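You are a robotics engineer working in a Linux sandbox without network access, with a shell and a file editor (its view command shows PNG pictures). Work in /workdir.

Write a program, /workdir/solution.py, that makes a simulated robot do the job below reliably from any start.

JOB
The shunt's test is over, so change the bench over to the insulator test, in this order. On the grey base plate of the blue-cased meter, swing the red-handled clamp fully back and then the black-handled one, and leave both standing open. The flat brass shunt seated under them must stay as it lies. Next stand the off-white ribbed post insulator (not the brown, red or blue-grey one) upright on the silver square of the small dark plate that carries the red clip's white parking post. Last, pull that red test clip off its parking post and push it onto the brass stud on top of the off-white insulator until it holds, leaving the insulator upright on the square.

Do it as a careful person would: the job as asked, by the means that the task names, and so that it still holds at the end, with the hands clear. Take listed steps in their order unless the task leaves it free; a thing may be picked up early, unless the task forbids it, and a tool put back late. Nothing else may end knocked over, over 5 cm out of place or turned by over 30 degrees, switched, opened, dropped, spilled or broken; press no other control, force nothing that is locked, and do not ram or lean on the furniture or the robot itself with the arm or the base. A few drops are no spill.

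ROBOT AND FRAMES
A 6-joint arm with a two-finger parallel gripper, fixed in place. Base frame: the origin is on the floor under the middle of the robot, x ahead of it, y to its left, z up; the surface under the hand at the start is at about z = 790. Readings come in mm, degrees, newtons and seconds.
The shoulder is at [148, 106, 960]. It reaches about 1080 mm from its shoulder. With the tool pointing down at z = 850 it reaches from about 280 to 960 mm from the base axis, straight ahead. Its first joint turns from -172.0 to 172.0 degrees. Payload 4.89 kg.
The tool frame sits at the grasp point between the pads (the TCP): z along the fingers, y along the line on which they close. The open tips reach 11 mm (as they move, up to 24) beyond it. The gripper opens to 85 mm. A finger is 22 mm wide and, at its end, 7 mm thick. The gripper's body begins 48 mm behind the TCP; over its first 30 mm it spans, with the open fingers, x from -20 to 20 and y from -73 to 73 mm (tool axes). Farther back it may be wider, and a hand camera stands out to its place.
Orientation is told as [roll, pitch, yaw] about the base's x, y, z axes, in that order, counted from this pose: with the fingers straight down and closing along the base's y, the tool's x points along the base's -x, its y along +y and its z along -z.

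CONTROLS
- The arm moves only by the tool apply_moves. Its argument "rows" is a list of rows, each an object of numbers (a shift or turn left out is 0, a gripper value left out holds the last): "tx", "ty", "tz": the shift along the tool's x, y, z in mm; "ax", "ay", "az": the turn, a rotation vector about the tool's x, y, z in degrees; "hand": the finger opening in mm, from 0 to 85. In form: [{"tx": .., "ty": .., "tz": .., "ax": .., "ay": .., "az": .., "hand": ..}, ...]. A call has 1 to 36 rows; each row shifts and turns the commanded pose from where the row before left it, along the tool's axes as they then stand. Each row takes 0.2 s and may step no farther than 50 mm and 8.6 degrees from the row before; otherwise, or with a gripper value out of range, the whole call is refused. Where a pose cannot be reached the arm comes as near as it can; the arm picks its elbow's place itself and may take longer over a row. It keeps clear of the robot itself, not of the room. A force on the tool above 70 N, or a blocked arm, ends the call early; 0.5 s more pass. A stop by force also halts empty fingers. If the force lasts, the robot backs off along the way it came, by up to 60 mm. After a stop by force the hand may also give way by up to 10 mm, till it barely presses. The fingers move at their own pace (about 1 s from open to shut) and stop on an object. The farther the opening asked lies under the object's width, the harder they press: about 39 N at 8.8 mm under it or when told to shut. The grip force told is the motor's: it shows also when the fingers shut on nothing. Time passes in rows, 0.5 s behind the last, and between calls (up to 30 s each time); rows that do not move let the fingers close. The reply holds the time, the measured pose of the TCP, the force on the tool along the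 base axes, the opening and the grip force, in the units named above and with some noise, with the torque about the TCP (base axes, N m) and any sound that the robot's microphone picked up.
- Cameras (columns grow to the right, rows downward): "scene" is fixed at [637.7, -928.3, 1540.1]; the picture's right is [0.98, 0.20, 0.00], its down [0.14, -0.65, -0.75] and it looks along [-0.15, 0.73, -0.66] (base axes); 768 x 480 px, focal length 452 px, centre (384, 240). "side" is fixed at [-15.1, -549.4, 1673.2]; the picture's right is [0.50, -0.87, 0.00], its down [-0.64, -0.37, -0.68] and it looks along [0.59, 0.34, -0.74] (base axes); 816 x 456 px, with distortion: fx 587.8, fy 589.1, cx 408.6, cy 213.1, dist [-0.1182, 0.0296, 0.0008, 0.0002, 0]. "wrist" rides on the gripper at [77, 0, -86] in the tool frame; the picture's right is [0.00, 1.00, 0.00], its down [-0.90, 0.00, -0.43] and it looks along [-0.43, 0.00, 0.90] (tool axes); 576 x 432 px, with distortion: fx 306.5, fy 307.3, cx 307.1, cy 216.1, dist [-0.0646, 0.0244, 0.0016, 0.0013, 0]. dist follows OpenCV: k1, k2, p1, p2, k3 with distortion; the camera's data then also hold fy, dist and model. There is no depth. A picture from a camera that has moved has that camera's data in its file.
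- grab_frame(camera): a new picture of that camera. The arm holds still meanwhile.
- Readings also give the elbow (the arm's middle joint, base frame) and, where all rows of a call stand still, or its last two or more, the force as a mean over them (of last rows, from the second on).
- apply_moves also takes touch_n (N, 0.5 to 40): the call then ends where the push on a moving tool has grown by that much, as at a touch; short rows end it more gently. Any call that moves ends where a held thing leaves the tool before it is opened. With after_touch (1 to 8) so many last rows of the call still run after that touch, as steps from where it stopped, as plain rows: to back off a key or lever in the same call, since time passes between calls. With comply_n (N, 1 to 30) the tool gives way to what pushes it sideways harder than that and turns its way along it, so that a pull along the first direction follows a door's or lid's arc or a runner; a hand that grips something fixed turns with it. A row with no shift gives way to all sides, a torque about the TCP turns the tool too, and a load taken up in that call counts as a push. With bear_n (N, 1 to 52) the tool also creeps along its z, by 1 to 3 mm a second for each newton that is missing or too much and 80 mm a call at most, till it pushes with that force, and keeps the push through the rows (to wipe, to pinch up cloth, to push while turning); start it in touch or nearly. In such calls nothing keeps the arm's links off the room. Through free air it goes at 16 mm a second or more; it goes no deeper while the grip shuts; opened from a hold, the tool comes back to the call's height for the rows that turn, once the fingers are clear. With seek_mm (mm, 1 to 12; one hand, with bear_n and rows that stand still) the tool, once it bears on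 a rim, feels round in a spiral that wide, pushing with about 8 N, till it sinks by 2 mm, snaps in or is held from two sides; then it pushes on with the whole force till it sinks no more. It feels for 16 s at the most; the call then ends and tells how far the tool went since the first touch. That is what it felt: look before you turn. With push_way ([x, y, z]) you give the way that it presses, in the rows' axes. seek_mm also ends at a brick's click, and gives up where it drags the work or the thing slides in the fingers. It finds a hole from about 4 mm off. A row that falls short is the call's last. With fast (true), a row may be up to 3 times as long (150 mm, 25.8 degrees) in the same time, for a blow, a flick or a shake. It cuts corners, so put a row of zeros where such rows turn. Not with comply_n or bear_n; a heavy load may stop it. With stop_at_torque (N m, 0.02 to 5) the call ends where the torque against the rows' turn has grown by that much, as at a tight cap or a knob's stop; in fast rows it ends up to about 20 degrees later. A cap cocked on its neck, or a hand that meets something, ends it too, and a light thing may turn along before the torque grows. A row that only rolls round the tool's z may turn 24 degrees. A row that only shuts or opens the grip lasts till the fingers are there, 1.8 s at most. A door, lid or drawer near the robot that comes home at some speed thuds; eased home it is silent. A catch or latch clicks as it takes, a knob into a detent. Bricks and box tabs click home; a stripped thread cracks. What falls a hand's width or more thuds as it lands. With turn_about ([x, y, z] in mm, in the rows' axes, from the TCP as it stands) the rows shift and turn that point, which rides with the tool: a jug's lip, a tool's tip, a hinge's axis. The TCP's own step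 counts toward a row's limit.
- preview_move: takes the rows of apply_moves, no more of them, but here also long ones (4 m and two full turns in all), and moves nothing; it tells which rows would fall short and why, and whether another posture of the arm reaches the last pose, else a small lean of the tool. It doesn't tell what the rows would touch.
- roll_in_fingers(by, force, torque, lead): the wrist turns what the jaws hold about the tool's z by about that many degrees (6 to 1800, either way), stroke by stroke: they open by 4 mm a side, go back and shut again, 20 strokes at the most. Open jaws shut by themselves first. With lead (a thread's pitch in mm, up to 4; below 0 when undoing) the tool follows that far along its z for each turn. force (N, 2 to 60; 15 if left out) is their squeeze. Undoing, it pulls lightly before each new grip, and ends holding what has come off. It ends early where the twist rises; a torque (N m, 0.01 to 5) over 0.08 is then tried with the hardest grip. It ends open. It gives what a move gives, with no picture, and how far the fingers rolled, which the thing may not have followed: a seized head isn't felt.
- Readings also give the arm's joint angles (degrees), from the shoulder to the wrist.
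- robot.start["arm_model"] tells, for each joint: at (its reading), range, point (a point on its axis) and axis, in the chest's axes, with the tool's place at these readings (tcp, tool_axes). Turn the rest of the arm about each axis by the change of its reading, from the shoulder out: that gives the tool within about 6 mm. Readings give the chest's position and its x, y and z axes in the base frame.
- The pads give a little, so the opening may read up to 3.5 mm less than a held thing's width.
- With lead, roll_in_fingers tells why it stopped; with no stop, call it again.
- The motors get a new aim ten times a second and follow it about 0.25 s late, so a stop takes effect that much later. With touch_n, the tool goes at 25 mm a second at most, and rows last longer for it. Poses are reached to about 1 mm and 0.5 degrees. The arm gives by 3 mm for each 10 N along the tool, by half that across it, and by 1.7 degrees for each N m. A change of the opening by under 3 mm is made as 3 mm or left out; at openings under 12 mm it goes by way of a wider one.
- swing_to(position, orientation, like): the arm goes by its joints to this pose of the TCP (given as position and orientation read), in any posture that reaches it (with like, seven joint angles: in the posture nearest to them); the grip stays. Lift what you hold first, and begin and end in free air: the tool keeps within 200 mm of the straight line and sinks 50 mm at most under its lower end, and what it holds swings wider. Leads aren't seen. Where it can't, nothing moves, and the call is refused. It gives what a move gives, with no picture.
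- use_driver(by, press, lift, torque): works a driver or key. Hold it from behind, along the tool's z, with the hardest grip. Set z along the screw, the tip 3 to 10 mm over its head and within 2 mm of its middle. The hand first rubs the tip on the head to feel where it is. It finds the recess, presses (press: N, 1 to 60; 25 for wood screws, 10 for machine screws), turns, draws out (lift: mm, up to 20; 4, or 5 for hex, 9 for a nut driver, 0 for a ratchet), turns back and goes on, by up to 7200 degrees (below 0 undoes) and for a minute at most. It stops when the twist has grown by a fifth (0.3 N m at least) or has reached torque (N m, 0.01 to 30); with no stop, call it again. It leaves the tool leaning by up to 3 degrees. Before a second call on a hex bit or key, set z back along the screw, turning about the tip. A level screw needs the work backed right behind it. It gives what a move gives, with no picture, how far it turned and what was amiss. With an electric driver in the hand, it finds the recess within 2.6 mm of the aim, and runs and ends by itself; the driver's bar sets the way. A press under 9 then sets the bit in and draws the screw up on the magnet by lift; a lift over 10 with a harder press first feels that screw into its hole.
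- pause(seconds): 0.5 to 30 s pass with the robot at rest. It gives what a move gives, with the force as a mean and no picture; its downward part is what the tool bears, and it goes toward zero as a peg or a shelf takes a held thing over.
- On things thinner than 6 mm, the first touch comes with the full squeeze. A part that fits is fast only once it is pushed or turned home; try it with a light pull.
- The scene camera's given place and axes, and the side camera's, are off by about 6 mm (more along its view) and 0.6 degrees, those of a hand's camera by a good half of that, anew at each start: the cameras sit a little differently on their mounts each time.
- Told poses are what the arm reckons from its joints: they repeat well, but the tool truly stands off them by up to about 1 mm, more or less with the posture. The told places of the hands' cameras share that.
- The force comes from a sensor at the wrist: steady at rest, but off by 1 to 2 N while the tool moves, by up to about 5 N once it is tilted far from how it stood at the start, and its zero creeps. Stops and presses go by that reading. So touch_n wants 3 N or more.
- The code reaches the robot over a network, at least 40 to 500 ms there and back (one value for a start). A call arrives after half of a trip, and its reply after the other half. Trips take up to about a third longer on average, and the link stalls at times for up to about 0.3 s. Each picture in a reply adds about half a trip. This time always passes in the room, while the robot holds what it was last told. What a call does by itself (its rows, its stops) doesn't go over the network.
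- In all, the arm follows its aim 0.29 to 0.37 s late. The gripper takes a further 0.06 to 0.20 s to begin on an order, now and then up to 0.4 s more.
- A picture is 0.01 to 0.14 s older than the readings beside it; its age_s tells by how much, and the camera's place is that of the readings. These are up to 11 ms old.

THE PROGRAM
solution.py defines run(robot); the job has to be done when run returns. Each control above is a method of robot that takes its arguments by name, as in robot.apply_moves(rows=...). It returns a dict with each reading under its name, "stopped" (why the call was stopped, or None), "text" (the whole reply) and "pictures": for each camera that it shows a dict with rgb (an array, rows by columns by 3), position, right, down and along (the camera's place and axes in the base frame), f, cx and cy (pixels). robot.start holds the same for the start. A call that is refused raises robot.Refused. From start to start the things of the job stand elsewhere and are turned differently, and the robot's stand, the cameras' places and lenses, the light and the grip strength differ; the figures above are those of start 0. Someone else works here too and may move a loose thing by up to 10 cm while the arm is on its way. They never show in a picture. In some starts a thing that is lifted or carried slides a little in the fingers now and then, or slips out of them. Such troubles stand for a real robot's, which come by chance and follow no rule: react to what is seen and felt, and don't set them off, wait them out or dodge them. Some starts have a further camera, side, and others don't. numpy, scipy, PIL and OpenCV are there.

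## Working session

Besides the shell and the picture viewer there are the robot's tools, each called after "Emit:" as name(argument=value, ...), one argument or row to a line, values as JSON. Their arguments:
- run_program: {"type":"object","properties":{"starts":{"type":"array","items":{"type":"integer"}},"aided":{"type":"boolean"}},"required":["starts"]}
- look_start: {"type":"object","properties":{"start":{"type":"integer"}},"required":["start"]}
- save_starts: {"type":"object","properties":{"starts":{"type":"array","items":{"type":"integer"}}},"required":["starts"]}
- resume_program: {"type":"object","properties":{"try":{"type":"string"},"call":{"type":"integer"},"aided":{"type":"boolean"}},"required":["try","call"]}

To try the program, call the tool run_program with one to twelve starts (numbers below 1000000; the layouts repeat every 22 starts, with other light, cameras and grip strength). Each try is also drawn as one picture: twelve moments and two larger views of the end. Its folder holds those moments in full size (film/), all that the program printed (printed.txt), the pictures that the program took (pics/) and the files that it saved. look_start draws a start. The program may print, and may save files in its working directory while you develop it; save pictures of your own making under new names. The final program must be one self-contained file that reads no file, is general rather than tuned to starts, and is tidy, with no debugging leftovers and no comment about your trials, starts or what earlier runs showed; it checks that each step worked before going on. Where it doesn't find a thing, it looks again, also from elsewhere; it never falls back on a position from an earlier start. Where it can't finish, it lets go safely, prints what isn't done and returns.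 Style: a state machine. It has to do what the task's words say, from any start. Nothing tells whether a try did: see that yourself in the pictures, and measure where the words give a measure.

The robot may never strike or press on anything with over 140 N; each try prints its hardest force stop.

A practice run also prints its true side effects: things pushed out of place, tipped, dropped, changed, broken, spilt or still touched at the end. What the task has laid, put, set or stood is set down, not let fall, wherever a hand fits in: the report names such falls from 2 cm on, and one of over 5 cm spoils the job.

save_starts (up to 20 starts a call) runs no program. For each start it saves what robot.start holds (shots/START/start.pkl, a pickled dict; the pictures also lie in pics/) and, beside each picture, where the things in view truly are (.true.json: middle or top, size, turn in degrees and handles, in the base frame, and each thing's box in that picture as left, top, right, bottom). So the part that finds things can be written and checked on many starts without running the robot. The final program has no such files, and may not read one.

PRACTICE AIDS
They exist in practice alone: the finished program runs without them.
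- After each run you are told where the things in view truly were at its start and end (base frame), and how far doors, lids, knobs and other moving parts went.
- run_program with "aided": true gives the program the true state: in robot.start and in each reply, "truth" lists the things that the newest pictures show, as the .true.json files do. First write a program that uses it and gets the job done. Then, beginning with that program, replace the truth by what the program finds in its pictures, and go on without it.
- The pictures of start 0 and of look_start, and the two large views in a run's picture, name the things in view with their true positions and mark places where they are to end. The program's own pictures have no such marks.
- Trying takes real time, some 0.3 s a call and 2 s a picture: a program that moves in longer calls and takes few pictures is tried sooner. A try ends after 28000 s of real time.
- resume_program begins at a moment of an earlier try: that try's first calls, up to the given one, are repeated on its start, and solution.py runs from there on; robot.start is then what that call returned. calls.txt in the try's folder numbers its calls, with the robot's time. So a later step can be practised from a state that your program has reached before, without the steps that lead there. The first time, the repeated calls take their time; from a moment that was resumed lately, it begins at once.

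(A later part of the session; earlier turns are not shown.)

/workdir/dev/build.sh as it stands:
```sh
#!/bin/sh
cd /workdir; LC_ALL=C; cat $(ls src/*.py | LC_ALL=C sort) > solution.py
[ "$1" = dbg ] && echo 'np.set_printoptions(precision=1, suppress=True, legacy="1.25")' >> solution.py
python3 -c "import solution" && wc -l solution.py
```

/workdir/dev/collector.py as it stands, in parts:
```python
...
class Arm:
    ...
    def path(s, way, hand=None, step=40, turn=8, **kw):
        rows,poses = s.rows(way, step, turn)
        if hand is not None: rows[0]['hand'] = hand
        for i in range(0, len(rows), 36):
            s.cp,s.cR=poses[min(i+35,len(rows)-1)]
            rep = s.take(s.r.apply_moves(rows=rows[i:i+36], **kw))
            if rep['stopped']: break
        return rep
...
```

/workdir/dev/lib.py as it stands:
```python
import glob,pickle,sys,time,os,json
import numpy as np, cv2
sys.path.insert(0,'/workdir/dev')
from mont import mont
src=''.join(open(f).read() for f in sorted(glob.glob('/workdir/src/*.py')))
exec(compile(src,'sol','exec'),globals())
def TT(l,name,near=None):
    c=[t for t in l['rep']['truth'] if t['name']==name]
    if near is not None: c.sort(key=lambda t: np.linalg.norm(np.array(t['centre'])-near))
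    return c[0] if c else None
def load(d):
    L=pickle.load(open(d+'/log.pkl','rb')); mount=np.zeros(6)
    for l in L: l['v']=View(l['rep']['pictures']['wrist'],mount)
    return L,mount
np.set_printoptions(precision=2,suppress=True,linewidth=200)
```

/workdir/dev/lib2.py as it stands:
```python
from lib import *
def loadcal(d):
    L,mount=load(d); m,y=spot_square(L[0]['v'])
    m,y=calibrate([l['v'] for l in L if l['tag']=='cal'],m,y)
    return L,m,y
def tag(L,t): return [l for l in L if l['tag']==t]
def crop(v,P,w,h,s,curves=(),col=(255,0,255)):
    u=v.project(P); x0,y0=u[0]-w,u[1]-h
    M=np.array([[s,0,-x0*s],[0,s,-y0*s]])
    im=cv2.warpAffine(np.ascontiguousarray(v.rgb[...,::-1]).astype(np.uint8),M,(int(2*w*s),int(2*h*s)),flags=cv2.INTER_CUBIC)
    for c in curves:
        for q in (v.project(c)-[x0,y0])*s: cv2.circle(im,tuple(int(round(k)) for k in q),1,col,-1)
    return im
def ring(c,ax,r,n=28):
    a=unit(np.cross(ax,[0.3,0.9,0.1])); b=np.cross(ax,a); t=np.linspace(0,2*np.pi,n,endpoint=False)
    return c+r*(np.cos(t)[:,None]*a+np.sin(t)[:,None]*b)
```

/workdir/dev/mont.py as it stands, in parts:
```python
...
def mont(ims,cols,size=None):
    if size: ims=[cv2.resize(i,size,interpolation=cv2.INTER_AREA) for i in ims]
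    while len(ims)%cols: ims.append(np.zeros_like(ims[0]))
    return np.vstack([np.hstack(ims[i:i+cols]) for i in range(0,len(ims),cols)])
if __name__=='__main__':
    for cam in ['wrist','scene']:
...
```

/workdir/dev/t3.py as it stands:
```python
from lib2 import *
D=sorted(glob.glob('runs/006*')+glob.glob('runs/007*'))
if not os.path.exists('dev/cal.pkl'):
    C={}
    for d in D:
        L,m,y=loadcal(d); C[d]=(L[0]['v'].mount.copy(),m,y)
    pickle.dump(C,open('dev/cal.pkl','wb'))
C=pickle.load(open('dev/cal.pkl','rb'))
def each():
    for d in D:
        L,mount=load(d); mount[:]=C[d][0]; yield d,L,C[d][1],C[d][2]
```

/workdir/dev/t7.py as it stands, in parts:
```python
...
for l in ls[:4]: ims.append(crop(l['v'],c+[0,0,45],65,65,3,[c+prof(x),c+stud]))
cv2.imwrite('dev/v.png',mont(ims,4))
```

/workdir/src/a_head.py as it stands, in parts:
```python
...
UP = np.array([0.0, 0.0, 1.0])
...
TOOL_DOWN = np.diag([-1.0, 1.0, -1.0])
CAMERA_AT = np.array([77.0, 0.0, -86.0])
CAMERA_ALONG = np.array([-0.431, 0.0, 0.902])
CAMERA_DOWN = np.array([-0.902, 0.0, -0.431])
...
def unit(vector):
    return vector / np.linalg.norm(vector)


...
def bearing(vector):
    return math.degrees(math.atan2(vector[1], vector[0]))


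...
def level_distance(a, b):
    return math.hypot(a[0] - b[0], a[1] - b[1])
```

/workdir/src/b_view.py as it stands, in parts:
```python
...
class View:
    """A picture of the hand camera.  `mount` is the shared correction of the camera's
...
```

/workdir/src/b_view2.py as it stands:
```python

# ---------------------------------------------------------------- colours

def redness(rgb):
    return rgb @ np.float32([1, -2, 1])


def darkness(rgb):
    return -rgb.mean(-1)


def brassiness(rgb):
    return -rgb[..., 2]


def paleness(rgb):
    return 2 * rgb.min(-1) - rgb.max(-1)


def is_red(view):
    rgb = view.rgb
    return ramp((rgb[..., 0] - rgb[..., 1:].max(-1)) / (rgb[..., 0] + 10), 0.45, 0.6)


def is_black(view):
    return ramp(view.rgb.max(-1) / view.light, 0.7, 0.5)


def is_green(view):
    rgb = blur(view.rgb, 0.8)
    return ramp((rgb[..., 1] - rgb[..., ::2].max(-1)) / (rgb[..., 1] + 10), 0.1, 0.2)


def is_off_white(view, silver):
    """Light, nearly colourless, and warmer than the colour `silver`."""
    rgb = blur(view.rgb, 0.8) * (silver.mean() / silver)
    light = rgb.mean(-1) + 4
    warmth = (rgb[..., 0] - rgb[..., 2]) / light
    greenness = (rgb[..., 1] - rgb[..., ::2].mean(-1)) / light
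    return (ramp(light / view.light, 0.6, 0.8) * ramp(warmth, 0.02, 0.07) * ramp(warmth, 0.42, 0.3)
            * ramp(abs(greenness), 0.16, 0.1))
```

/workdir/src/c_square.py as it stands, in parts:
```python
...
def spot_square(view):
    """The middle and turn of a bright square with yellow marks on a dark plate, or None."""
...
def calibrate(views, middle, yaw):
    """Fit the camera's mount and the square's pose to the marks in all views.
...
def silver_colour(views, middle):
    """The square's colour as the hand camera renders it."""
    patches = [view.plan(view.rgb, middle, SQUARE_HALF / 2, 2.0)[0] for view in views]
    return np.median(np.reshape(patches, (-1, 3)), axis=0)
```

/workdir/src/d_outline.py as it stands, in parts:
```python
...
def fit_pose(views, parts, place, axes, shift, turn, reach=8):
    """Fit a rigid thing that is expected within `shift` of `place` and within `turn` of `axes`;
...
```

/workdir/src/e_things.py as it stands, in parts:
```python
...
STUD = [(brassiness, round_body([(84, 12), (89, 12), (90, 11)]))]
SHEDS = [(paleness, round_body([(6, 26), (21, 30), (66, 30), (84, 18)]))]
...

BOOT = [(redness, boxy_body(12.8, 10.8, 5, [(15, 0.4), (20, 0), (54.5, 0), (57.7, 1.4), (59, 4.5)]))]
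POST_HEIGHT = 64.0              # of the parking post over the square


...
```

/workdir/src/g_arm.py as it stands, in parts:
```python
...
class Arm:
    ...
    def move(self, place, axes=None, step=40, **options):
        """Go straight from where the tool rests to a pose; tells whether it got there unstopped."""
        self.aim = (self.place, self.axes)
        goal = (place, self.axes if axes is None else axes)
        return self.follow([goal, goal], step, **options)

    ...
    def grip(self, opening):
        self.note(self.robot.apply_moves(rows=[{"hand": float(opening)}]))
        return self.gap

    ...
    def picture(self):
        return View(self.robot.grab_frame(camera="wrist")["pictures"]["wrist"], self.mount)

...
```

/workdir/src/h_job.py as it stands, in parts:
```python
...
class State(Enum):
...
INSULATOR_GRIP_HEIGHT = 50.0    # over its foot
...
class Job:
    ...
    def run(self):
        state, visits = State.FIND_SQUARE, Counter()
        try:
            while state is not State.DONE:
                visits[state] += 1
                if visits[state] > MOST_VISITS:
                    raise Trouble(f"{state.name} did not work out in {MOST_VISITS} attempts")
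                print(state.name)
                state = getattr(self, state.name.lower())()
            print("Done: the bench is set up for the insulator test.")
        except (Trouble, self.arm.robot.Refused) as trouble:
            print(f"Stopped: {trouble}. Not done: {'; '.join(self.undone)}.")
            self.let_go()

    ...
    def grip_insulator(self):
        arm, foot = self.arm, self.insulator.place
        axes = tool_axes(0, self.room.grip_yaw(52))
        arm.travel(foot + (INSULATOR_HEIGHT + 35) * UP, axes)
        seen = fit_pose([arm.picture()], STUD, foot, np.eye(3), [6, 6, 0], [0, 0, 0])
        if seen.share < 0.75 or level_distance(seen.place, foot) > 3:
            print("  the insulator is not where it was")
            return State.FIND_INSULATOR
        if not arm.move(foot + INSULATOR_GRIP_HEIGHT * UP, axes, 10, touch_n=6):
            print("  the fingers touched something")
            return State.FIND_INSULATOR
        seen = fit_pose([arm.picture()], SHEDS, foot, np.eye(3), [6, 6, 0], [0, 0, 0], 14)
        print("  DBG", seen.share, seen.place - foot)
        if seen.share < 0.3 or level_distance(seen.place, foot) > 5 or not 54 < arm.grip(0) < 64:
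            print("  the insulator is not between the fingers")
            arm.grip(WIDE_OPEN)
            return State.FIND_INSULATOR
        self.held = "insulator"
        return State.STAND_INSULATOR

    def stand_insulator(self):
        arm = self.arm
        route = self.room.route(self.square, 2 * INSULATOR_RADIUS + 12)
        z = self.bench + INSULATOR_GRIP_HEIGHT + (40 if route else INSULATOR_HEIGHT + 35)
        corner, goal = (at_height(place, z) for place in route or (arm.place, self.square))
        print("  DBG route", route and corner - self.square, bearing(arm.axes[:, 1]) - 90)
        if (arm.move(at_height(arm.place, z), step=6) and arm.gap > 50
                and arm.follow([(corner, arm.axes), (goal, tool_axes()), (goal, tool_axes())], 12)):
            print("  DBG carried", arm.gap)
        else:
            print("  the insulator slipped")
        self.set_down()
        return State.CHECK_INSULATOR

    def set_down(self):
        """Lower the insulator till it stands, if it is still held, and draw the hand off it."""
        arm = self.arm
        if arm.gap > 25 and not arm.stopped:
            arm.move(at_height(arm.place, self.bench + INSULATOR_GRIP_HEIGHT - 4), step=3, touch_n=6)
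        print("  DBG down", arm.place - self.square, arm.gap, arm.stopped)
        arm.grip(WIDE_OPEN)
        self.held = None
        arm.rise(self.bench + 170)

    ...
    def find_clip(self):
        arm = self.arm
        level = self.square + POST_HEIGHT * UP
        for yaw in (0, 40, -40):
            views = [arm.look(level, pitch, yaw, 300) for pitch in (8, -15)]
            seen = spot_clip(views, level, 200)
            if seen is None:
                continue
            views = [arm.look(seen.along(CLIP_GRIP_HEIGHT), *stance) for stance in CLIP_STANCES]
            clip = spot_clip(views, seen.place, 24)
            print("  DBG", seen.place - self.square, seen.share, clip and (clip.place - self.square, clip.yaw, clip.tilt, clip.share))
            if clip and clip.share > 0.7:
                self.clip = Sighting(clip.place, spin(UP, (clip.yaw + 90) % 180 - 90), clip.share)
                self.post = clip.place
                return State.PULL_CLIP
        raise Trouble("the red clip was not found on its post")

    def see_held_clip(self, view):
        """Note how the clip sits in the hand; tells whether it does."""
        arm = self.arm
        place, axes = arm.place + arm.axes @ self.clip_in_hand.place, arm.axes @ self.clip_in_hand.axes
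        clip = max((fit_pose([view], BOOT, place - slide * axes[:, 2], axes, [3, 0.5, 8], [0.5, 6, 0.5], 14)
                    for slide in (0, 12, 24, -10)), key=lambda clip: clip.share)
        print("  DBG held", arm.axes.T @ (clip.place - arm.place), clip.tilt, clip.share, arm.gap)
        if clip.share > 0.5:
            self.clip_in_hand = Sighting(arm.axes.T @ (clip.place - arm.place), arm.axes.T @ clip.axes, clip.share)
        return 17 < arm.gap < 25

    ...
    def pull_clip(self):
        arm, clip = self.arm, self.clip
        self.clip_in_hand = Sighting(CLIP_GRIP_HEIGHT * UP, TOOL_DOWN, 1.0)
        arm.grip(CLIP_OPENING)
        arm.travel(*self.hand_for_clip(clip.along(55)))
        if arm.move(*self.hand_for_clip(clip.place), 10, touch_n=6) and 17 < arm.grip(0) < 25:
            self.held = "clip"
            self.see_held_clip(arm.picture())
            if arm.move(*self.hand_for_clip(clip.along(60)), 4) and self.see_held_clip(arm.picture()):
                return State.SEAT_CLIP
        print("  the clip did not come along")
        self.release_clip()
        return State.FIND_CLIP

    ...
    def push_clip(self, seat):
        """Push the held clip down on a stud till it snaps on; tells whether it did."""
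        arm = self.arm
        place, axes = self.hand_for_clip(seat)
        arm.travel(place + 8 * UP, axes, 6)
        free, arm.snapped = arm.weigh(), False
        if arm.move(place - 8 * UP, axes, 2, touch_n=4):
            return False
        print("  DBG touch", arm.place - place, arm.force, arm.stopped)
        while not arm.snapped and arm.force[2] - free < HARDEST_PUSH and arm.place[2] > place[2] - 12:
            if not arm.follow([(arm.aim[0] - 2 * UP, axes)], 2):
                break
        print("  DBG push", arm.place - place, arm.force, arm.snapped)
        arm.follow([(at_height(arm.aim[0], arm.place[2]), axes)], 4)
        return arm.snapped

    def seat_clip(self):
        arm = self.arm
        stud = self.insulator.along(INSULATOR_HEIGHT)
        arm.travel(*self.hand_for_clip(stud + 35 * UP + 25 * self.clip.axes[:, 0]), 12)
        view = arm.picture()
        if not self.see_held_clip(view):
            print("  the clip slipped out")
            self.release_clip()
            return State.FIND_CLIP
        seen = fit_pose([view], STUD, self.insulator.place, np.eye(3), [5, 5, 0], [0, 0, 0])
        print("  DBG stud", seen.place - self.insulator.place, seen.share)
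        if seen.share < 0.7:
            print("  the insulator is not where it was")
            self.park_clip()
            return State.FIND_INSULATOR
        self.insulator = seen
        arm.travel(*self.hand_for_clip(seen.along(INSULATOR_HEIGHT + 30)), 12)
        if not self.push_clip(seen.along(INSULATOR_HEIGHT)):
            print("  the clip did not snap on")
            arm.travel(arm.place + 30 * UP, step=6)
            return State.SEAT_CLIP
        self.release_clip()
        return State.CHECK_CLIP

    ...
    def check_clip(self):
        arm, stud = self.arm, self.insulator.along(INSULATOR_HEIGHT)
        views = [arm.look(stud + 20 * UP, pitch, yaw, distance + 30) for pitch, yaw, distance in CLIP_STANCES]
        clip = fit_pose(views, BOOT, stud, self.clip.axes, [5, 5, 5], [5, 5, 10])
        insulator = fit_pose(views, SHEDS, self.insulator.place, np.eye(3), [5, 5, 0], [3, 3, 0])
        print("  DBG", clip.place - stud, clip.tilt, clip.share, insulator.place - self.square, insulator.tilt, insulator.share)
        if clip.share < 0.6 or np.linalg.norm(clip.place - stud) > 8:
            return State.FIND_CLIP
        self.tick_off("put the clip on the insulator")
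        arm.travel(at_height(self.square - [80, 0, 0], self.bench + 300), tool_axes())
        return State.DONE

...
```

```bash
cd /workdir && cat > dev/pics.py <<'E'
from lib2 import *
def rload(d,cal=True):
    """views of a run; tool pose derived from the camera's told pose"""
    mount=np.zeros(6); V={}
    for f in sorted(glob.glob(d+'/pics/*_wrist.json')):
        p=json.load(open(f)); p['rgb']=cv2.imread(f[:-5]+'.png')[...,::-1]
        v=View(p,mount); C=np.array([[0,1,0],unit(CAMERA_DOWN),unit(CAMERA_ALONG)])
        v.R=v.told_axes.T@C; v.p=v.told_place-v.R@CAMERA_AT
        V[int(os.path.basename(f)[:-11])]=v
    if not cal: return V
    k=sorted(V); m,y=spot_square(V[k[1]]); m,y=calibrate([V[i] for i in k[2:7]],m,y)
    return V,m,silver_colour([V[i] for i in k[2:7]],m)
if __name__=='__main__':
    ims=[]
    for a in sys.argv[3:]:
        d,idx=a.split(':'); V=rload('runs/'+d,False); k=sorted(V)
        if not idx: print(d,k); continue
        for i in map(int,idx.split(',')):
            im=np.ascontiguousarray(V[i if i>=0 else k[i]].rgb[...,::-1]).astype(np.uint8)
            im=cv2.resize(im,None,fx=float(sys.argv[1]),fy=float(sys.argv[1]),interpolation=cv2.INTER_AREA); cv2.putText(im,f'{d} {i if i>=0 else k[i]}',(4,16),0,.5,(0,255,255),1); ims.append(im)
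    if ims: cv2.imwrite('dev/v.png',mont(ims,int(sys.argv[2])))
E
python3 dev/pics.py 1 3 008_start0: 008_start2: ; python3 dev/pics.py 0.9 3 008_start4:125,127,130,138,97,192; python3 - <<'E'
import sys; sys.path.insert(0,'/workdir/dev')
from pics import *
V=rload('runs/008_start0',False); k=sorted(V); print(k)
a=cv2.imread('dev/v.png')
ims=[cv2.resize(np.ascontiguousarray(V[i].rgb[...,::-1]).astype(np.uint8),None,fx=.9,fy=.9) for i in k[-10:-7]]
cv2.imwrite('dev/v.png',np.vstack([a,np.hstack(ims)]))
E
```

```text
008_start0 [0, 3, 6, 8, 11, 13, 16, 19, 22, 24, 26, 54, 83, 88, 90, 92, 94, 97, 102, 105, 107, 109, 112, 122, 124, 126, 128, 130, 133, 138, 141, 143, 151, 159, 167, 175, 183, 191, 199]
008_start2 [0, 3, 6, 8, 11, 13, 16, 19, 22, 24, 26, 54, 83, 88, 90, 92, 94, 97, 107, 109, 111, 113, 116, 118, 124, 126, 129, 150, 169, 183, 185]
[0, 3, 6, 8, 11, 13, 16, 19, 22, 24, 26, 54, 83, 88, 90, 92, 94, 97, 102, 105, 107, 109, 112, 122, 124, 126, 128, 130, 133, 138, 141, 143, 151, 159, 167, 175, 183, 191, 199]
```

View /workdir/dev/v.png

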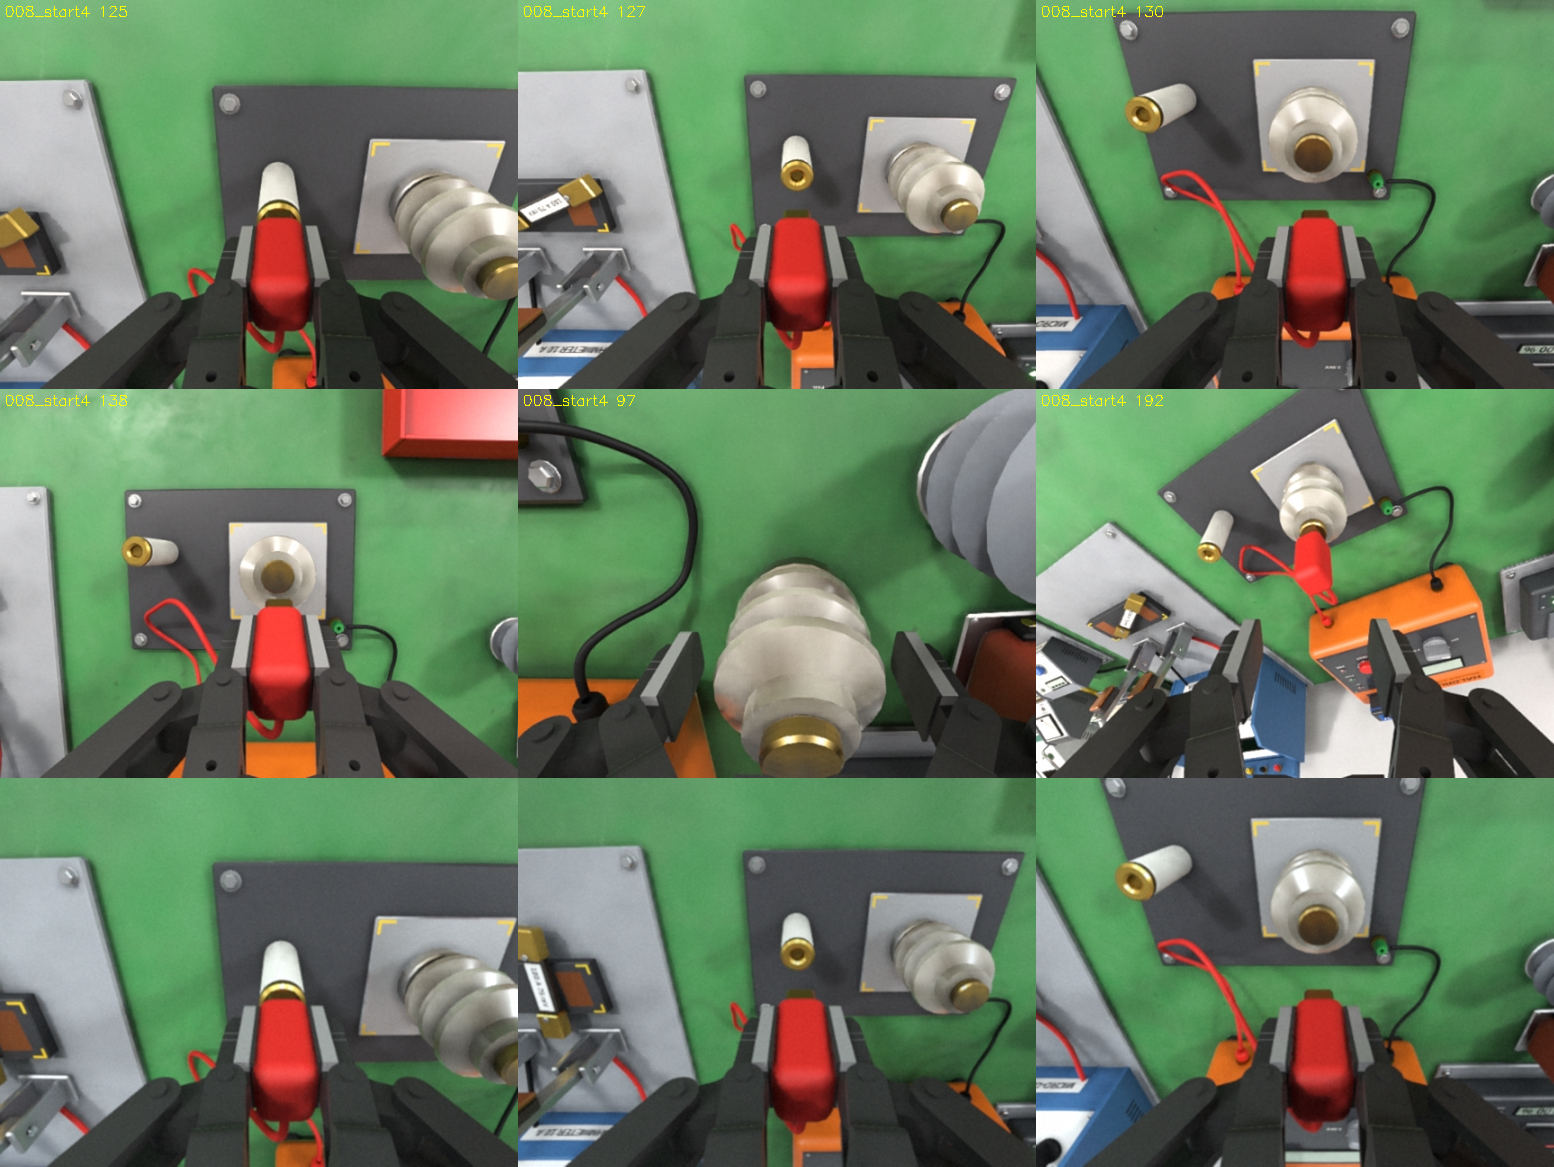

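```bash
cd /workdir && cat > dev/t9.py <<'E'
from t3 import *
from pics import rload
def red_hue(rgb,k=30): return 200*(rgb[...,0]-rgb[...,1:].max(-1))/(rgb[...,0]+k)
def held(v,p,R,meas,start=(0,0,40),spread=([3,.5,8],[.5,6,.5]),reach=12):
    out=[]
    for slide in (0,12,24,-12):
        c=fit_pose([v],[(meas,BOOT[0][1])],p+R@(np.array(start)+[0,0,slide]),R@TOOL_DOWN,*spread,reach)
        A=R.T@c.axes
        out.append(np.r_[R.T@(c.place-p),math.degrees(math.atan2(A[0,2],-A[2,2])),c.share])
    return np.array(out)
if __name__=='__main__':
  np.set_printoptions(precision=1)
  for k in (15,40):
    print('k',k); meas=lambda rgb: red_hue(rgb,k)
    for d,L,m,y in each():
        o=[]
        for t in ('clipGrip','clipCarried'):
            l=tag(L,t)[0]; r=held(l['v'],l['p'],l['R'],meas,(0,0,42)); c=TT(l,'test clip')
            o+=[r[0][[0,2,3]],r[:,4]*10,'T',(l['R'].T@(np.array(c['centre'])-l['p'])+[0,0,29])[[0,2]],c['tilt'],'|']
        print(d[5:],*o)
    for d,idx in (('008_start4',(125,127,130,138,146,167)),('008_start0',(138,141,143,151,159,167)),('008_start2',(124,126,129,150,169))):
        V,m,s=rload('runs/'+d)
        for i in idx: r=held(V[i],V[i].p,V[i].R,meas); print(d,i,r[0][[0,2,3]],r[1][[0,2,3]],r[3][[0,2,3]],r[:,4]*10)
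E
python3 dev/t9.py
```

```text
k 15
006_start0 [ 1.3 40.3  0.4] [9.6 9.4 9.  6.2] T [ 0.1 42.3] 0 | [ 1.9 41.9 -2.9] [9.2 9.2 7.1 4.2] T [-0.2 42.3] 3 |
006_start13 [ 1.9 40.   1.3] [9.6 9.6 9.4 6. ] T [ 0.3 42.1] 0 | [ 1.1 40.1  1.8] [9.6 9.8 9.6 5.2] T [-0.  41.1] 0 |
006_start4 [ 2.  39.7  0.7] [9.6 9.6 7.5 5.6] T [-0.  41.5] 0 | [ 1.4 39.6  1.3] [9.4 9.2 7.9 7.1] T [ 0.4 40.4] 0 |
007_start1 [ 1.8 40.6 -0.2] [9.4 9.2 9.  7.7] T [-0.2 42.2] 0 | [ 1.3 41.4  0.7] [9.2 9.4 9.  5. ] T [-0.3 41.6] 0 |
007_start10 [ 1.5 39.5 -0.5] [9.4 9.4 9.8 7.1] T [-0.2 41.3] 0 | [ 2.7 41.2 -3.7] [9.4 9.2 8.1 9.2] T [-0.8 42. ] 4 |
007_start12 [ 1.2 39.1  1.4] [9.2 9.4 9.4 5.8] T [ 0.4 41.5] 0 | [ 0.2 39.3  2.5] [9.4 9.6 8.8 5.8] T [-0.  40.4] 0 |
007_start14 [ 2.  40.3  0.5] [9.4 9.6 8.8 5.8] T [ 0.1 41.6] 0 | [ 1.4 40.5  1.4] [9.6 9.4 6.9 5.6] T [ 0.1 40.8] 0 |
007_start16 [ 2.  39.7  0.5] [9.6 9.8 9.8 7.1] T [ 0.3 42.3] 0 | [ 1.3 39.9  1.8] [9.8 9.8 8.3 4.8] T [ 0.  42.3] 0 |
007_start2 [ 1.4 40.2  1.5] [9.2 9.4 9.  6.7] T [ 0.3 42.2] 0 | [ 0.7 40.5  2.2] [9.6 9.6 8.1 5.2] T [ 0.7 41.1] 0 |
007_start3 [ 1.1 39.4  0.7] [9.6 9.4 9.  6.7] T [-0.  41.8] 0 | [ 0.4 39.6  1.6] [9.8 9.8 8.8 5.4] T [-0.5 41.8] 0 |
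007_start5 [-0.  40.6  0.3] [9.4 9.4 7.7 6.2] T [-0.4 42.6] 0 | [-0.4 40.8  1. ] [9.8 9.8 9.4 6. ] T [-0.3 41.6] 0 |
007_start7 [ 1.3 40.6  0.6] [9.6 9.6 9.2 6.9] T [ 0.2 42.4] 0 | [ 0.7 40.4  1.3] [9.8 9.6 9.6 5.2] T [ 0.2 41.4] 0 |
007_start8 [ 2.2 39.5  1.3] [9.4 9.6 9.2 6.9] T [ 0.5 41.6] 0 | [ 2.9 40.8 -1.1] [9.2 9.2 9.4 5.2] T [ 0.3 42.5] 2 |
008_start4 125 [ 0.9 37.4  0.1] [ 0.9 37.5  0.2] [ 5.2 33.1 -4.8] [9.6 9.6 7.9 6.7]
008_start4 127 [ 0.6 37.5  0.5] [ 0.6 37.4  0.7] [ 7.  30.8 -7.6] [9.6 9.6 9.4 6.9]
008_start4 130 [ 0.6 37.3  1. ] [ 0.6 37.3  0.9] [ 5.6 32.7 -6.3] [9.4 9.4 5.4 6.7]
008_start4 138 [ 0.8 37.4  0.6] [ 0.7 37.4  0.7] [ 6.2 31.4 -7.2] [9.4 9.4 9.6 5.2]
008_start4 146 [ 0.7 37.4  0.7] [ 0.5 37.4  0.9] [ 6.5 30.7 -7.6] [9.6 9.6 9.6 5.4]
008_start4 167 [ 2.3 30.   6.9] [ 2.4 30.   6.8] [ 6.4 25.9  1.8] [8.5 8.5 6.9 7.5]
008_start0 138 [ 0.9 37.3  0. ] [ 1.  37.3 -0.1] [ 1.  37.2 -0.1] [9.4 9.2 7.1 9.2]
008_start0 141 [ 1.4 38.5 -2.4] [ 1.4 38.5 -2.6] [  7.   27.  -14.9] [9.4 9.4 9.6 4.4]
008_start0 143 [ 1.6 38.7 -3.6] [ 1.5 38.5 -3.3] [ 1.6 38.7 -3.7] [8.5 8.3 6.9 8.8]
008_start0 151 [ 4.6 36.5 -8.9] [ 1.3 38.9 -3.2] [ 4.5 36.5 -8.9] [7.9 8.3 8.3 7.9]
008_start0 159 [ 3.2 39.6 -6.9] [ 2.9 39.6 -6.1] [ 2.8 39.6 -5.9] [9.4 9.6 6.7 9.2]
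008_start0 167 [ 3.1 39.4 -5.9] [ 3.1 39.4 -6.2] [ 2.8 30.6 -7. ] [9.2 9.4 7.7 5.8]
008_start2 124 [ 2.1 35.9  1.5] [ 2.1 35.9  1.4] [ 1.9 35.9  1.6] [8.5 8.8 7.7 9. ]
008_start2 126 [ 1.5 36.3  2.1] [ 1.5 36.3  2.1] [ 5.3 32.  -1.2] [9.2 9.2 9.6 6.5]
008_start2 129 [ 1.5 35.9  2.3] [ 1.6 35.9  2.3] [ 7.5 31.3 -6.7] [9.2 9.  4.8 6.7]
008_start2 150 [ 3.7 29.3  7. ] [ 3.7 29.4  6.9] [ 7.5 26.1  2. ] [8.1 7.1 6.7 6.5]
008_start2 169 [ 2.6 25.3 24.3] [ 2.5 25.2 24.4] [ 35.3   5.8 -32.1] [9.4 9.2 9.4 3.5]
k 40
006_start0 [ 1.3 40.5 -0. ] [9.4 9.4 9.  6. ] T [ 0.1 42.3] 0 | [ 2.1 42.  -3.8] [9.2 9.2 8.1 4.2] T [-0.2 42.3] 3 |
006_start13 [ 1.7 40.3  1.2] [9.4 9.4 8.8 6.7] T [ 0.3 42.1] 0 | [ 1.1 40.3  1.6] [9.6 9.6 8.3 5.4] T [-0.  41.1] 0 |
006_start4 [ 1.9 39.9  0.5] [9.2 9.2 7.1 5.8] T [-0.  41.5] 0 | [ 1.4 39.8  0.9] [9.4 9.2 7.3 6.9] T [ 0.4 40.4] 0 |
007_start1 [ 1.6 40.8 -0.4] [9.2 9.4 9.  7.1] T [-0.2 42.2] 0 | [ 1.3 41.6  0.3] [9.4 9.2 8.8 5.2] T [-0.3 41.6] 0 |
007_start10 [ 1.3 39.8 -0.7] [9.4 9.6 9.8 6.9] T [-0.2 41.3] 0 | [ 2.7 41.5 -4.2] [9.2 9.2 8.3 7.9] T [-0.8 42. ] 4 |
007_start12 [ 1.1 39.5  0.8] [9.4 9.4 9.  6.7] T [ 0.4 41.5] 0 | [ 0.3 39.5  1.5] [9.2 9.8 8.8 7.1] T [-0.  40.4] 0 |
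007_start14 [ 1.8 40.6  0.2] [9.8 9.6 9.  6. ] T [ 0.1 41.6] 0 | [ 1.3 40.7  1.1] [9.6 9.6 6.7 5.4] T [ 0.1 40.8] 0 |
007_start16 [ 1.9 39.9  0.1] [9.4 9.4 9.6 7.3] T [ 0.3 42.3] 0 | [ 1.3 40.1  1.4] [9.8 9.6 8.1 5.2] T [ 0.  42.3] 0 |
007_start2 [ 1.2 40.4  1.2] [9.  9.2 8.8 6.9] T [ 0.3 42.2] 0 | [ 0.8 40.8  1.5] [9.4 9.4 8.3 4.2] T [ 0.7 41.1] 0 |
007_start3 [ 0.9 39.8  0.4] [9.6 9.4 9.2 6.5] T [-0.  41.8] 0 | [ 0.2 39.9  1.3] [9.8 9.8 9.8 5. ] T [-0.5 41.8] 0 |
007_start5 [-0.2 40.9 -0.1] [9.4 9.4 9.  6.2] T [-0.4 42.6] 0 | [-0.5 41.1  0.6] [9.8 9.6 9.6 6.9] T [-0.3 41.6] 0 |
007_start7 [ 1.  40.9  0.6] [9.8 9.6 9.4 5.6] T [ 0.2 42.4] 0 | [ 0.7 40.7  0.8] [9.4 9.6 8.8 5.4] T [ 0.2 41.4] 0 |
007_start8 [ 2.  39.7  1.2] [9.4 9.6 9.6 6.7] T [ 0.5 41.6] 0 | [ 2.9 41.  -1.4] [9.  9.2 9.4 5.2] T [ 0.3 42.5] 2 |
008_start4 125 [ 0.7 37.6 -0. ] [ 0.8 37.6 -0.1] [ 4.8 33.3 -5.2] [9.4 9.4 7.1 7.1]
008_start4 127 [ 0.6 37.6  0.2] [ 0.6 37.7  0.1] [ 6.7 32.2 -8.7] [9.  9.2 8.1 6.5]
008_start4 130 [ 0.6 37.7  0.3] [ 0.5 37.6  0.6] [ 5.9 33.1 -7.6] [9.4 9.4 4.8 6.9]
008_start4 138 [ 0.6 37.7  0.4] [ 0.6 37.7  0.3] [ 6.1 31.9 -7.7] [9.6 9.6 9.4 5.6]
008_start4 146 [ 0.6 37.6  0.5] [ 0.7 37.6  0.3] [ 6.2 31.7 -7.7] [9.6 9.6 9.8 5.4]
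008_start4 167 [ 2.3 30.3  6.5] [ 2.1 30.3  6.8] [ 5.8 26.7  2.1] [9.  9.  3.8 6.9]
008_start0 138 [ 0.8 37.7 -0.4] [ 0.7 37.7 -0.2] [ 0.7 37.5 -0.2] [9.2 9.4 9.2 9. ]
008_start0 141 [ 1.4 38.9 -3.2] [ 1.4 38.9 -3.2] [  5.6  27.5 -13.3] [9.4 9.4 8.3 4.8]
008_start0 143 [ 1.5 39.  -4.1] [-1.2 48.4  0.8] [ 1.6 39.  -4.2] [8.5 5.6 5.  8.5]
008_start0 151 [ 4.6 36.7 -9.7] [ 1.5 38.9 -4.2] [ 4.5 36.7 -9.2] [8.1 8.3 6.7 7.7]
008_start0 159 [ 2.8 39.7 -6.4] [ 3.1 39.7 -6.9] [ 2.8 39.7 -6.3] [9.2 9.2 5.2 9.4]
008_start0 167 [ 3.  39.7 -6.5] [ 3.  39.7 -6.5] [  6.2  30.2 -13.2] [9.  9.  7.7 5.8]
008_start2 124 [ 1.7 36.4  1.1] [ 1.8 36.3  1.1] [ 2.9 35.3 -0. ] [8.5 8.5 7.5 8.1]
008_start2 126 [ 1.4 36.7  1.4] [ 1.4 36.7  1.5] [ 4.5 33.7 -1.8] [9.4 9.4 9.4 7.3]
008_start2 129 [ 1.6 36.4  1.4] [ 1.5 36.4  1.5] [ 7.2 31.5 -6.8] [9.2 9.2 4.4 6. ]
008_start2 150 [ 3.6 29.7  6.7] [ 3.6 29.6  6.6] [ 7.2 26.5  2. ] [8.3 7.5 6.2 6.5]
008_start2 169 [ 2.5 25.3 24.4] [ 2.4 25.3 24.4] [ 37.    5.1 -35.6] [9.6 9.6 9.6 3.5]
```

```bash
cd /workdir && cat > dev/t10.py <<'E'
from t9 import *
np.set_printoptions(precision=1)
meas=lambda rgb: 250*np.maximum(rgb[...,0]-1.6*rgb[...,1],0)/(rgb[...,0]+30)
for d,L,m,y in each():
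    o=[]
    r0=None
    for t in ('clipGrip','clipCarried'):
        l=tag(L,t)[0]; r=held(l['v'],l['p'],l['R'],meas,(0,0,42)); c=TT(l,'test clip'); b=r[np.argmax(r[:,4])]
        o+=[b[[0,2,3]] if r0 is None else (b-r0)[[0,2,3]],r[:,4]*10,c['tilt'],'|']; r0=b
    l=tag(L,'insHeld')[0]; c=np.array(TT(l,'post insulator',l['p'])['centre'])-[0,0,45]
    for sh in ([0,0,0],l['R']@[15,0,0],l['R']@[-15,0,0]):
        s=fit_pose([l['v']],STUD,c+sh,np.eye(3),[5,5,0],[0,0,0],8); o+=[(s.place-c-sh)[:2],round(s.share,2)]
    print(d[5:],*o)
for d,idx in (('008_start4',(125,127,130,138,146,167)),('008_start0',(138,141,143,151,159,167)),('008_start2',(124,126,129,150,169))):
    V,m,s=rload('runs/'+d)
    for i in idx: r=held(V[i],V[i].p,V[i].R,meas); b=r[np.argmax(r[:,4])]; print(d,i,b[[0,2,3]],r[0][[0,2,3]],r[:,4]*10)
    v=V[97]; s=fit_pose([v],STUD,v.p-50*UP,np.eye(3),[5,5,0],[0,0,0],8); print(s.place-v.p,s.share)
E
python3 dev/t10.py
```

```text
006_start0 [ 0.7 42.4 -1.6] [9.4 9.4 5.8 6.9] 0 | [ 1.2  0.9 -4.3] [9.2 9.2 4.8 5.8] 3 | [0.5 0.9] 0.44 [-2.7 -1.5] 0.06 [-1.7  1.5] 0.27
006_start13 [ 0.9 42.   0.3] [9.4 9.4 7.9 8.8] 0 | [ 0.  -0.1 -0.7] [9.6 9.8 6.2 5.4] 0 | [0.5 0.5] 0.5 [0.9 0.4] 0.25 [-4.2  0.6] 0.27
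006_start4 [ 1.4 41.3 -0.7] [9.8 9.8 8.1 6.9] 0 | [-0.1 -0.4 -0.3] [9.8 9.8 5.4 5.8] 0 | [ 0.4 -2.2] 0.62 [1.4 1. ] 0.15 [-1.3  1.4] 0.15
007_start1 [ 0.8 42.9 -2. ] [9.6 9.6 4.6 9.4] 0 | [ 0.3  0.3 -0.1] [9.2 9.2 8.5 6.2] 0 | [ 0.2 -0.4] 0.48 [-2.1 -0.2] 0.08 [-3.5 -0.9] 0.1
007_start10 [ 0.5 41.5 -1.7] [10.  10.   5.8  9.8] 0 | [ 2.   1.5 -5.1] [9.2 9.6 9.6 9.4] 4 | [0.6 0.1] 0.52 [0.3 1.1] 0.27 [-3.4 -0.9] 0.27
007_start12 [ 0.2 41.6 -0.8] [9.8 9.6 8.5 9.6] 0 | [-0.2 -0.1 -0.5] [9.6 9.8 5.  6.2] 0 | [1.9 0.3] 0.42 [1.6 3.4] 0.12 [-1.3 -1.1] 0.25
007_start14 [ 1.3 41.9 -0.7] [9.6 9.4 3.1 5.2] 0 | [-0.  -0.2 -0. ] [9.8 9.8 5.2 5.4] 0 | [-0.7 -0.1] 0.5 [-0.3  0.3] 0.17 [-4.1  0. ] 0.27
007_start16 [ 1.3 41.2 -0.4] [9.4 9.8 5.6 6.7] 0 | [-0.1 -0.1  0.4] [10.   9.6  5.4  5.6] 0 | [-0.1 -0.3] 0.4 [-0.4  1.3] 0.23 [-3.1 -0.6] 0.25
007_start2 [ 0.7 41.8  0.1] [9.8 9.6 5.  9.8] 0 | [-0.2  0.2 -0. ] [9.6 9.6 5.6 5.2] 0 | [ 0.6 -1.8] 0.56 [2.1 0.7] 0.29 [0.  2.8] 0.15
007_start3 [-0.  41.4 -0.1] [9.6 9.4 4.6 6. ] 0 | [ 0.   0.  -0.5] [9.8 9.8 4.2 5.4] 0 | [ 1.3 -0.7] 0.56 [ 1.  -1.3] 0.29 [-4.1  0.9] 0.31
007_start5 [-0.7 42.6 -1.5] [10.   9.8  4.8  9.8] 0 | [ 0.2 -0.2  0. ] [9.8 9.6 5.2 6. ] 0 | [1.4 3. ] 0.46 [ 0.6 -0.3] 0.06 [-1.5 -2.1] 0.15
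007_start7 [ 0.6 43.2 -1.8] [9.8 9.8 5.2 9. ] 0 | [-0.3 -0.5  0.3] [9.8 9.8 6.9 5.2] 0 | [ 1.8 -0.5] 0.48 [ 1.5 -1.4] 0.23 [-5.1 -2.1] 0.23
007_start8 [ 1.5 41.   0.3] [9.6 9.6 4.8 7.9] 0 | [ 1.1  1.  -3. ] [9.4 9.4 5.4 5.2] 2 | [0.1 0.7] 0.48 [0.3 1. ] 0.23 [-3.   0.2] 0.27
008_start4 125 [-0.1 38.9 -0.5] [-0.  39.  -0.7] [9.6 9.8 4.6 7.9]
008_start4 127 [ 0.1 38.7 -0.9] [-0.  38.7 -0.7] [9.4 9.6 4.6 7.1]
008_start4 130 [ 0.2 38.5 -0.5] [ 0.5 38.5 -0.9] [9.2 9.4 5.4 7.5]
008_start4 138 [-0.3 38.8  0.3] [-0.3 38.8  0.3] [9.6 9.6 5.2 5.6]
008_start4 146 [-0.4 38.7  0.4] [-0.4 38.7  0.4] [9.6 9.6 4.6 6.7]
008_start4 167 [ 1.3 31.6  6.3] [ 1.3 31.6  6.3] [9.4 9.4 4.8 7.3]
[  2.    1.4 -50. ] 0.3958333333333333
008_start0 138 [-0.2 39.1 -0.8] [-0.2 39.1 -0.8] [9.2 9.  4.6 8.3]
008_start0 141 [ 0.8 40.1 -4.6] [ 0.9 40.  -4.8] [ 9.8 10.   5.2  5.8]
008_start0 143 [ 0.6 40.8 -5.1] [ 0.6 40.7 -5.4] [7.5 7.9 4.2 7.9]
008_start0 151 [ 0.6 40.5 -5.4] [ 0.9 40.3 -5.8] [9.2 9.4 4.6 9. ]
008_start0 159 [ 1.5 41.3 -6.9] [ 1.5 41.3 -6.9] [9.4 9.2 5.2 9.4]
008_start0 167 [ 3.  40.7 -9. ] [ 2.7 40.7 -8.4] [9.4 9.6 6.2 5.8]
[  1.6   1.2 -50. ] 0.5208333333333334
008_start2 124 [ 1.2 37.5  0.1] [ 1.2 37.5  0.1] [9.2 9.2 8.3 8.1]
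008_start2 126 [ 0.7 37.7  0.6] [ 0.7 37.7  0.6] [9.6 9.  7.7 6.9]
008_start2 129 [ 0.9 37.2  0.8] [ 0.9 37.2  0.8] [9.  8.8 4.6 8.1]
008_start2 150 [ 2.7 31.   6.2] [ 2.6 30.7  6.6] [7.9 8.3 5.  6.5]
008_start2 169 [ 1.5 26.3 24.5] [ 1.5 26.3 24.5] [9.2 9.2 3.8 2.7]
[  2.8   1.2 -50. ] 0.5625
```

```bash
cd /workdir && cat > dev/t11.py <<'E'
from t3 import *
np.set_printoptions(precision=2)
DATA=[(d,L,m) for d,L,m,y in each()]
for name,w in (('-B',[0,0,-1]),('R-1.5B',[1,0,-1.5]),('R-2B',[1,0,-2]),('R-3B',[.7,0,-2])):
    meas=lambda rgb: rgb@np.float32(w); S=[(meas,STUD[0][1])]
    for t in ('insSurvey','ins','insAbove','insHeld','stud','clipA','clipCarried'):
        E=[]
        for d,L,m in DATA:
            l=tag(L,t)[-1]; c=np.array(TT(l,'post insulator',l['p'])['centre'])-[0,0,45]
            if t=='insSurvey': c=np.array(TT(l,'post insulator',m)['centre'])-[0,0,45]
            c[2]+=m[2]-802
            s=fit_pose([l['v']],S,c+[2,-2,0],np.eye(3),[5,5,0],[0,0,0],8); E.append(np.r_[(s.place-c)[:2]-(m-TT(L[0],'earth plate')['top'])[:2],s.share])
        E=np.array(E); print(name,t,E.mean(0),E[:,:2].std(0),'min share',E[:,2].min().round(2))
E
python3 dev/t11.py
```

```text
-B insSurvey [-0.27  0.13  0.98] [0.48 0.4 ] min share 0.79
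-B ins [ 0.11 -0.04  1.  ] [0.41 0.22] min share 0.98
-B insAbove [ 0.01 -0.07  0.95] [0.43 0.26] min share 0.88
-B insHeld [ 0.56 -0.08  0.49] [0.58 0.76] min share 0.38
-B stud [0.06 0.04 1.  ] [0.4  0.41] min share 1.0
-B clipA [-0.24  1.34  0.95] [0.67 0.42] min share 0.83
-B clipCarried [3.62 0.02 0.57] [1.57 0.48] min share 0.48
R-1.5B insSurvey [-0.29  0.15  0.99] [0.6 0.4] min share 0.85
R-1.5B ins [ 0.17 -0.04  1.  ] [0.41 0.24] min share 1.0
R-1.5B insAbove [ 0.08 -0.08  0.99] [0.43 0.29] min share 0.9
R-1.5B insHeld [ 0.76 -0.14  0.59] [0.47 0.71] min share 0.48
R-1.5B stud [0.15 0.04 1.  ] [0.37 0.43] min share 1.0
R-1.5B clipA [0.02 1.36 1.  ] [0.7  0.44] min share 1.0
R-1.5B clipCarried [0.01 0.01 0.73] [0.26 0.45] min share 0.69
R-2B insSurvey [-0.29  0.13  0.98] [0.56 0.4 ] min share 0.81
R-2B ins [ 0.14 -0.04  1.  ] [0.41 0.22] min share 1.0
R-2B insAbove [ 0.06 -0.08  0.98] [0.43 0.28] min share 0.9
R-2B insHeld [ 0.78 -0.14  0.59] [0.45 0.71] min share 0.5
R-2B stud [0.1  0.04 1.  ] [0.38 0.42] min share 1.0
R-2B clipA [-0.03  1.37  1.  ] [0.68 0.43] min share 0.98
R-2B clipCarried [0.95 0.   0.69] [1.93 0.44] min share 0.5
R-3B insSurvey [-0.28  0.13  0.98] [0.53 0.4 ] min share 0.79
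R-3B ins [ 0.12 -0.04  1.  ] [0.41 0.22] min share 1.0
R-3B insAbove [ 0.04 -0.07  0.97] [0.44 0.27] min share 0.9
R-3B insHeld [ 0.76 -0.13  0.59] [0.43 0.72] min share 0.48
R-3B stud [0.08 0.04 1.  ] [0.39 0.42] min share 0.98
R-3B clipA [-0.06  1.37  1.  ] [0.68 0.43] min share 0.96
R-3B clipCarried [1.91 0.   0.65] [2.22 0.44] min share 0.48
```

```bash
cd /workdir && python3 - <<'E'
def sub(f,a,b,n=1):
    s=open(f).read(); assert s.count(a)>=1,(f,a); open(f,'w').write(s.replace(a,b) if n==0 else s.replace(a,b,n))
sub('src/b_view2.py','''def darkness(rgb):''','''def red_hue(rgb):
    """Redness that holds up in shadow."""
    return 250 * np.maximum(rgb[..., 0] - 1.6 * rgb[..., 1], 0) / (rgb[..., 0] + 30)


def darkness(rgb):''')
sub('src/b_view2.py','return -rgb[..., 2]','return rgb @ np.float32([1, 0, -1.5])')
sub('src/e_things.py','''(59, 4.5)]))]
''','''(59, 4.5)]))]
SHADED_BOOT = [(red_hue, BOOT[0][1])]
''')
f='src/h_job.py'
sub(f,'''        clip = max((fit_pose([view], BOOT, place - slide * axes[:, 2], axes, [3, 0.5, 8], [0.5, 6, 0.5], 14)
                    for slide in (0, 12, 24, -10)), key=lambda clip: clip.share)''','''        clip = max((fit_pose([view], SHADED_BOOT, place - slide * axes[:, 2], axes, [3, 0.5, 8], [0.5, 6, 0.5], 12)
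                    for slide in (0, 12, 24, -10)), key=lambda clip: clip.share)''')
sub(f,'if clip.share > 0.5:','if clip.share > 0.7:')
sub(f,'''            self.see_held_clip(arm.picture())
''','')
sub(f,'''        if not arm.move(foot + INSULATOR_GRIP_HEIGHT * UP, axes, 10, touch_n=6):
            print("  the fingers touched something")
            return State.FIND_INSULATOR
        seen = fit_pose([arm.picture()], SHEDS, foot, np.eye(3), [6, 6, 0], [0, 0, 0], 14)
        print("  DBG", seen.share, seen.place - foot)
        if seen.share < 0.3 or level_distance(seen.place, foot) > 5 or not 54 < arm.grip(0) < 64:
''','''        if not arm.move(foot + 75 * UP, axes, 10, touch_n=6):
            print("  the fingers touched something")
            return State.FIND_INSULATOR
        seen = fit_pose([arm.picture()], STUD, foot, np.eye(3), [6, 6, 0], [0, 0, 0])
        print("  DBG", seen.share, seen.place - foot)
        if not (seen.share > 0.5 and level_distance(seen.place, foot) < 4
                and arm.move(foot + INSULATOR_GRIP_HEIGHT * UP, axes, 10, touch_n=6) and 54 < arm.grip(0) < 64):
''')
sub(f,'''        if arm.move(place - 8 * UP, axes, 2, touch_n=4):
            return False
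''','''        if arm.move(place - 5 * UP, axes, 2, touch_n=4):
            return False
''')
sub(f,'''        insulator = fit_pose(views, SHEDS, self.insulator.place, np.eye(3), [5, 5, 0], [3, 3, 0])
        print("  DBG", clip.place - stud, clip.tilt, clip.share, insulator.place - self.square, insulator.tilt, insulator.share)
''','''        print("  DBG", clip.place - stud, clip.tilt, clip.share)
''')
sub(f,'''                print(state.name)
''','''                print(state.name, end=" ")
''')
sub(f,'arm.gap, arm.stopped)','arm.gap, bool(arm.stopped))')
sub(f,'arm.force, arm.stopped)','arm.force)')
sub(f,'''            print("  DBG", seen.place - self.square, seen.share, clip and (clip.place - self.square, clip.yaw, clip.tilt, clip.share))
''','')
sub(f,'''print("  DBG", seen.share, seen.place - foot)''','''print("  DBG", round(seen.share, 2), seen.place - foot)''')
sub(f,'''clip.tilt, clip.share, arm.gap)''','''np.array([clip.tilt, 10 * clip.share]), arm.gap)''')
sub(f,'''clip.place - stud, clip.tilt, clip.share)''','''clip.place - stud, np.array([clip.tilt, 10 * clip.share]))''')
sub(f,'''self.insulator.place, seen.share)''','''self.insulator.place, round(seen.share, 2))''')
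sub(f,'''bearing(arm.axes[:, 1]) - 90)
        if''','''round(bearing(arm.axes[:, 1]) - 90))
        if''')
E
dev/build.sh dbg
```

```text
971 solution.py
```

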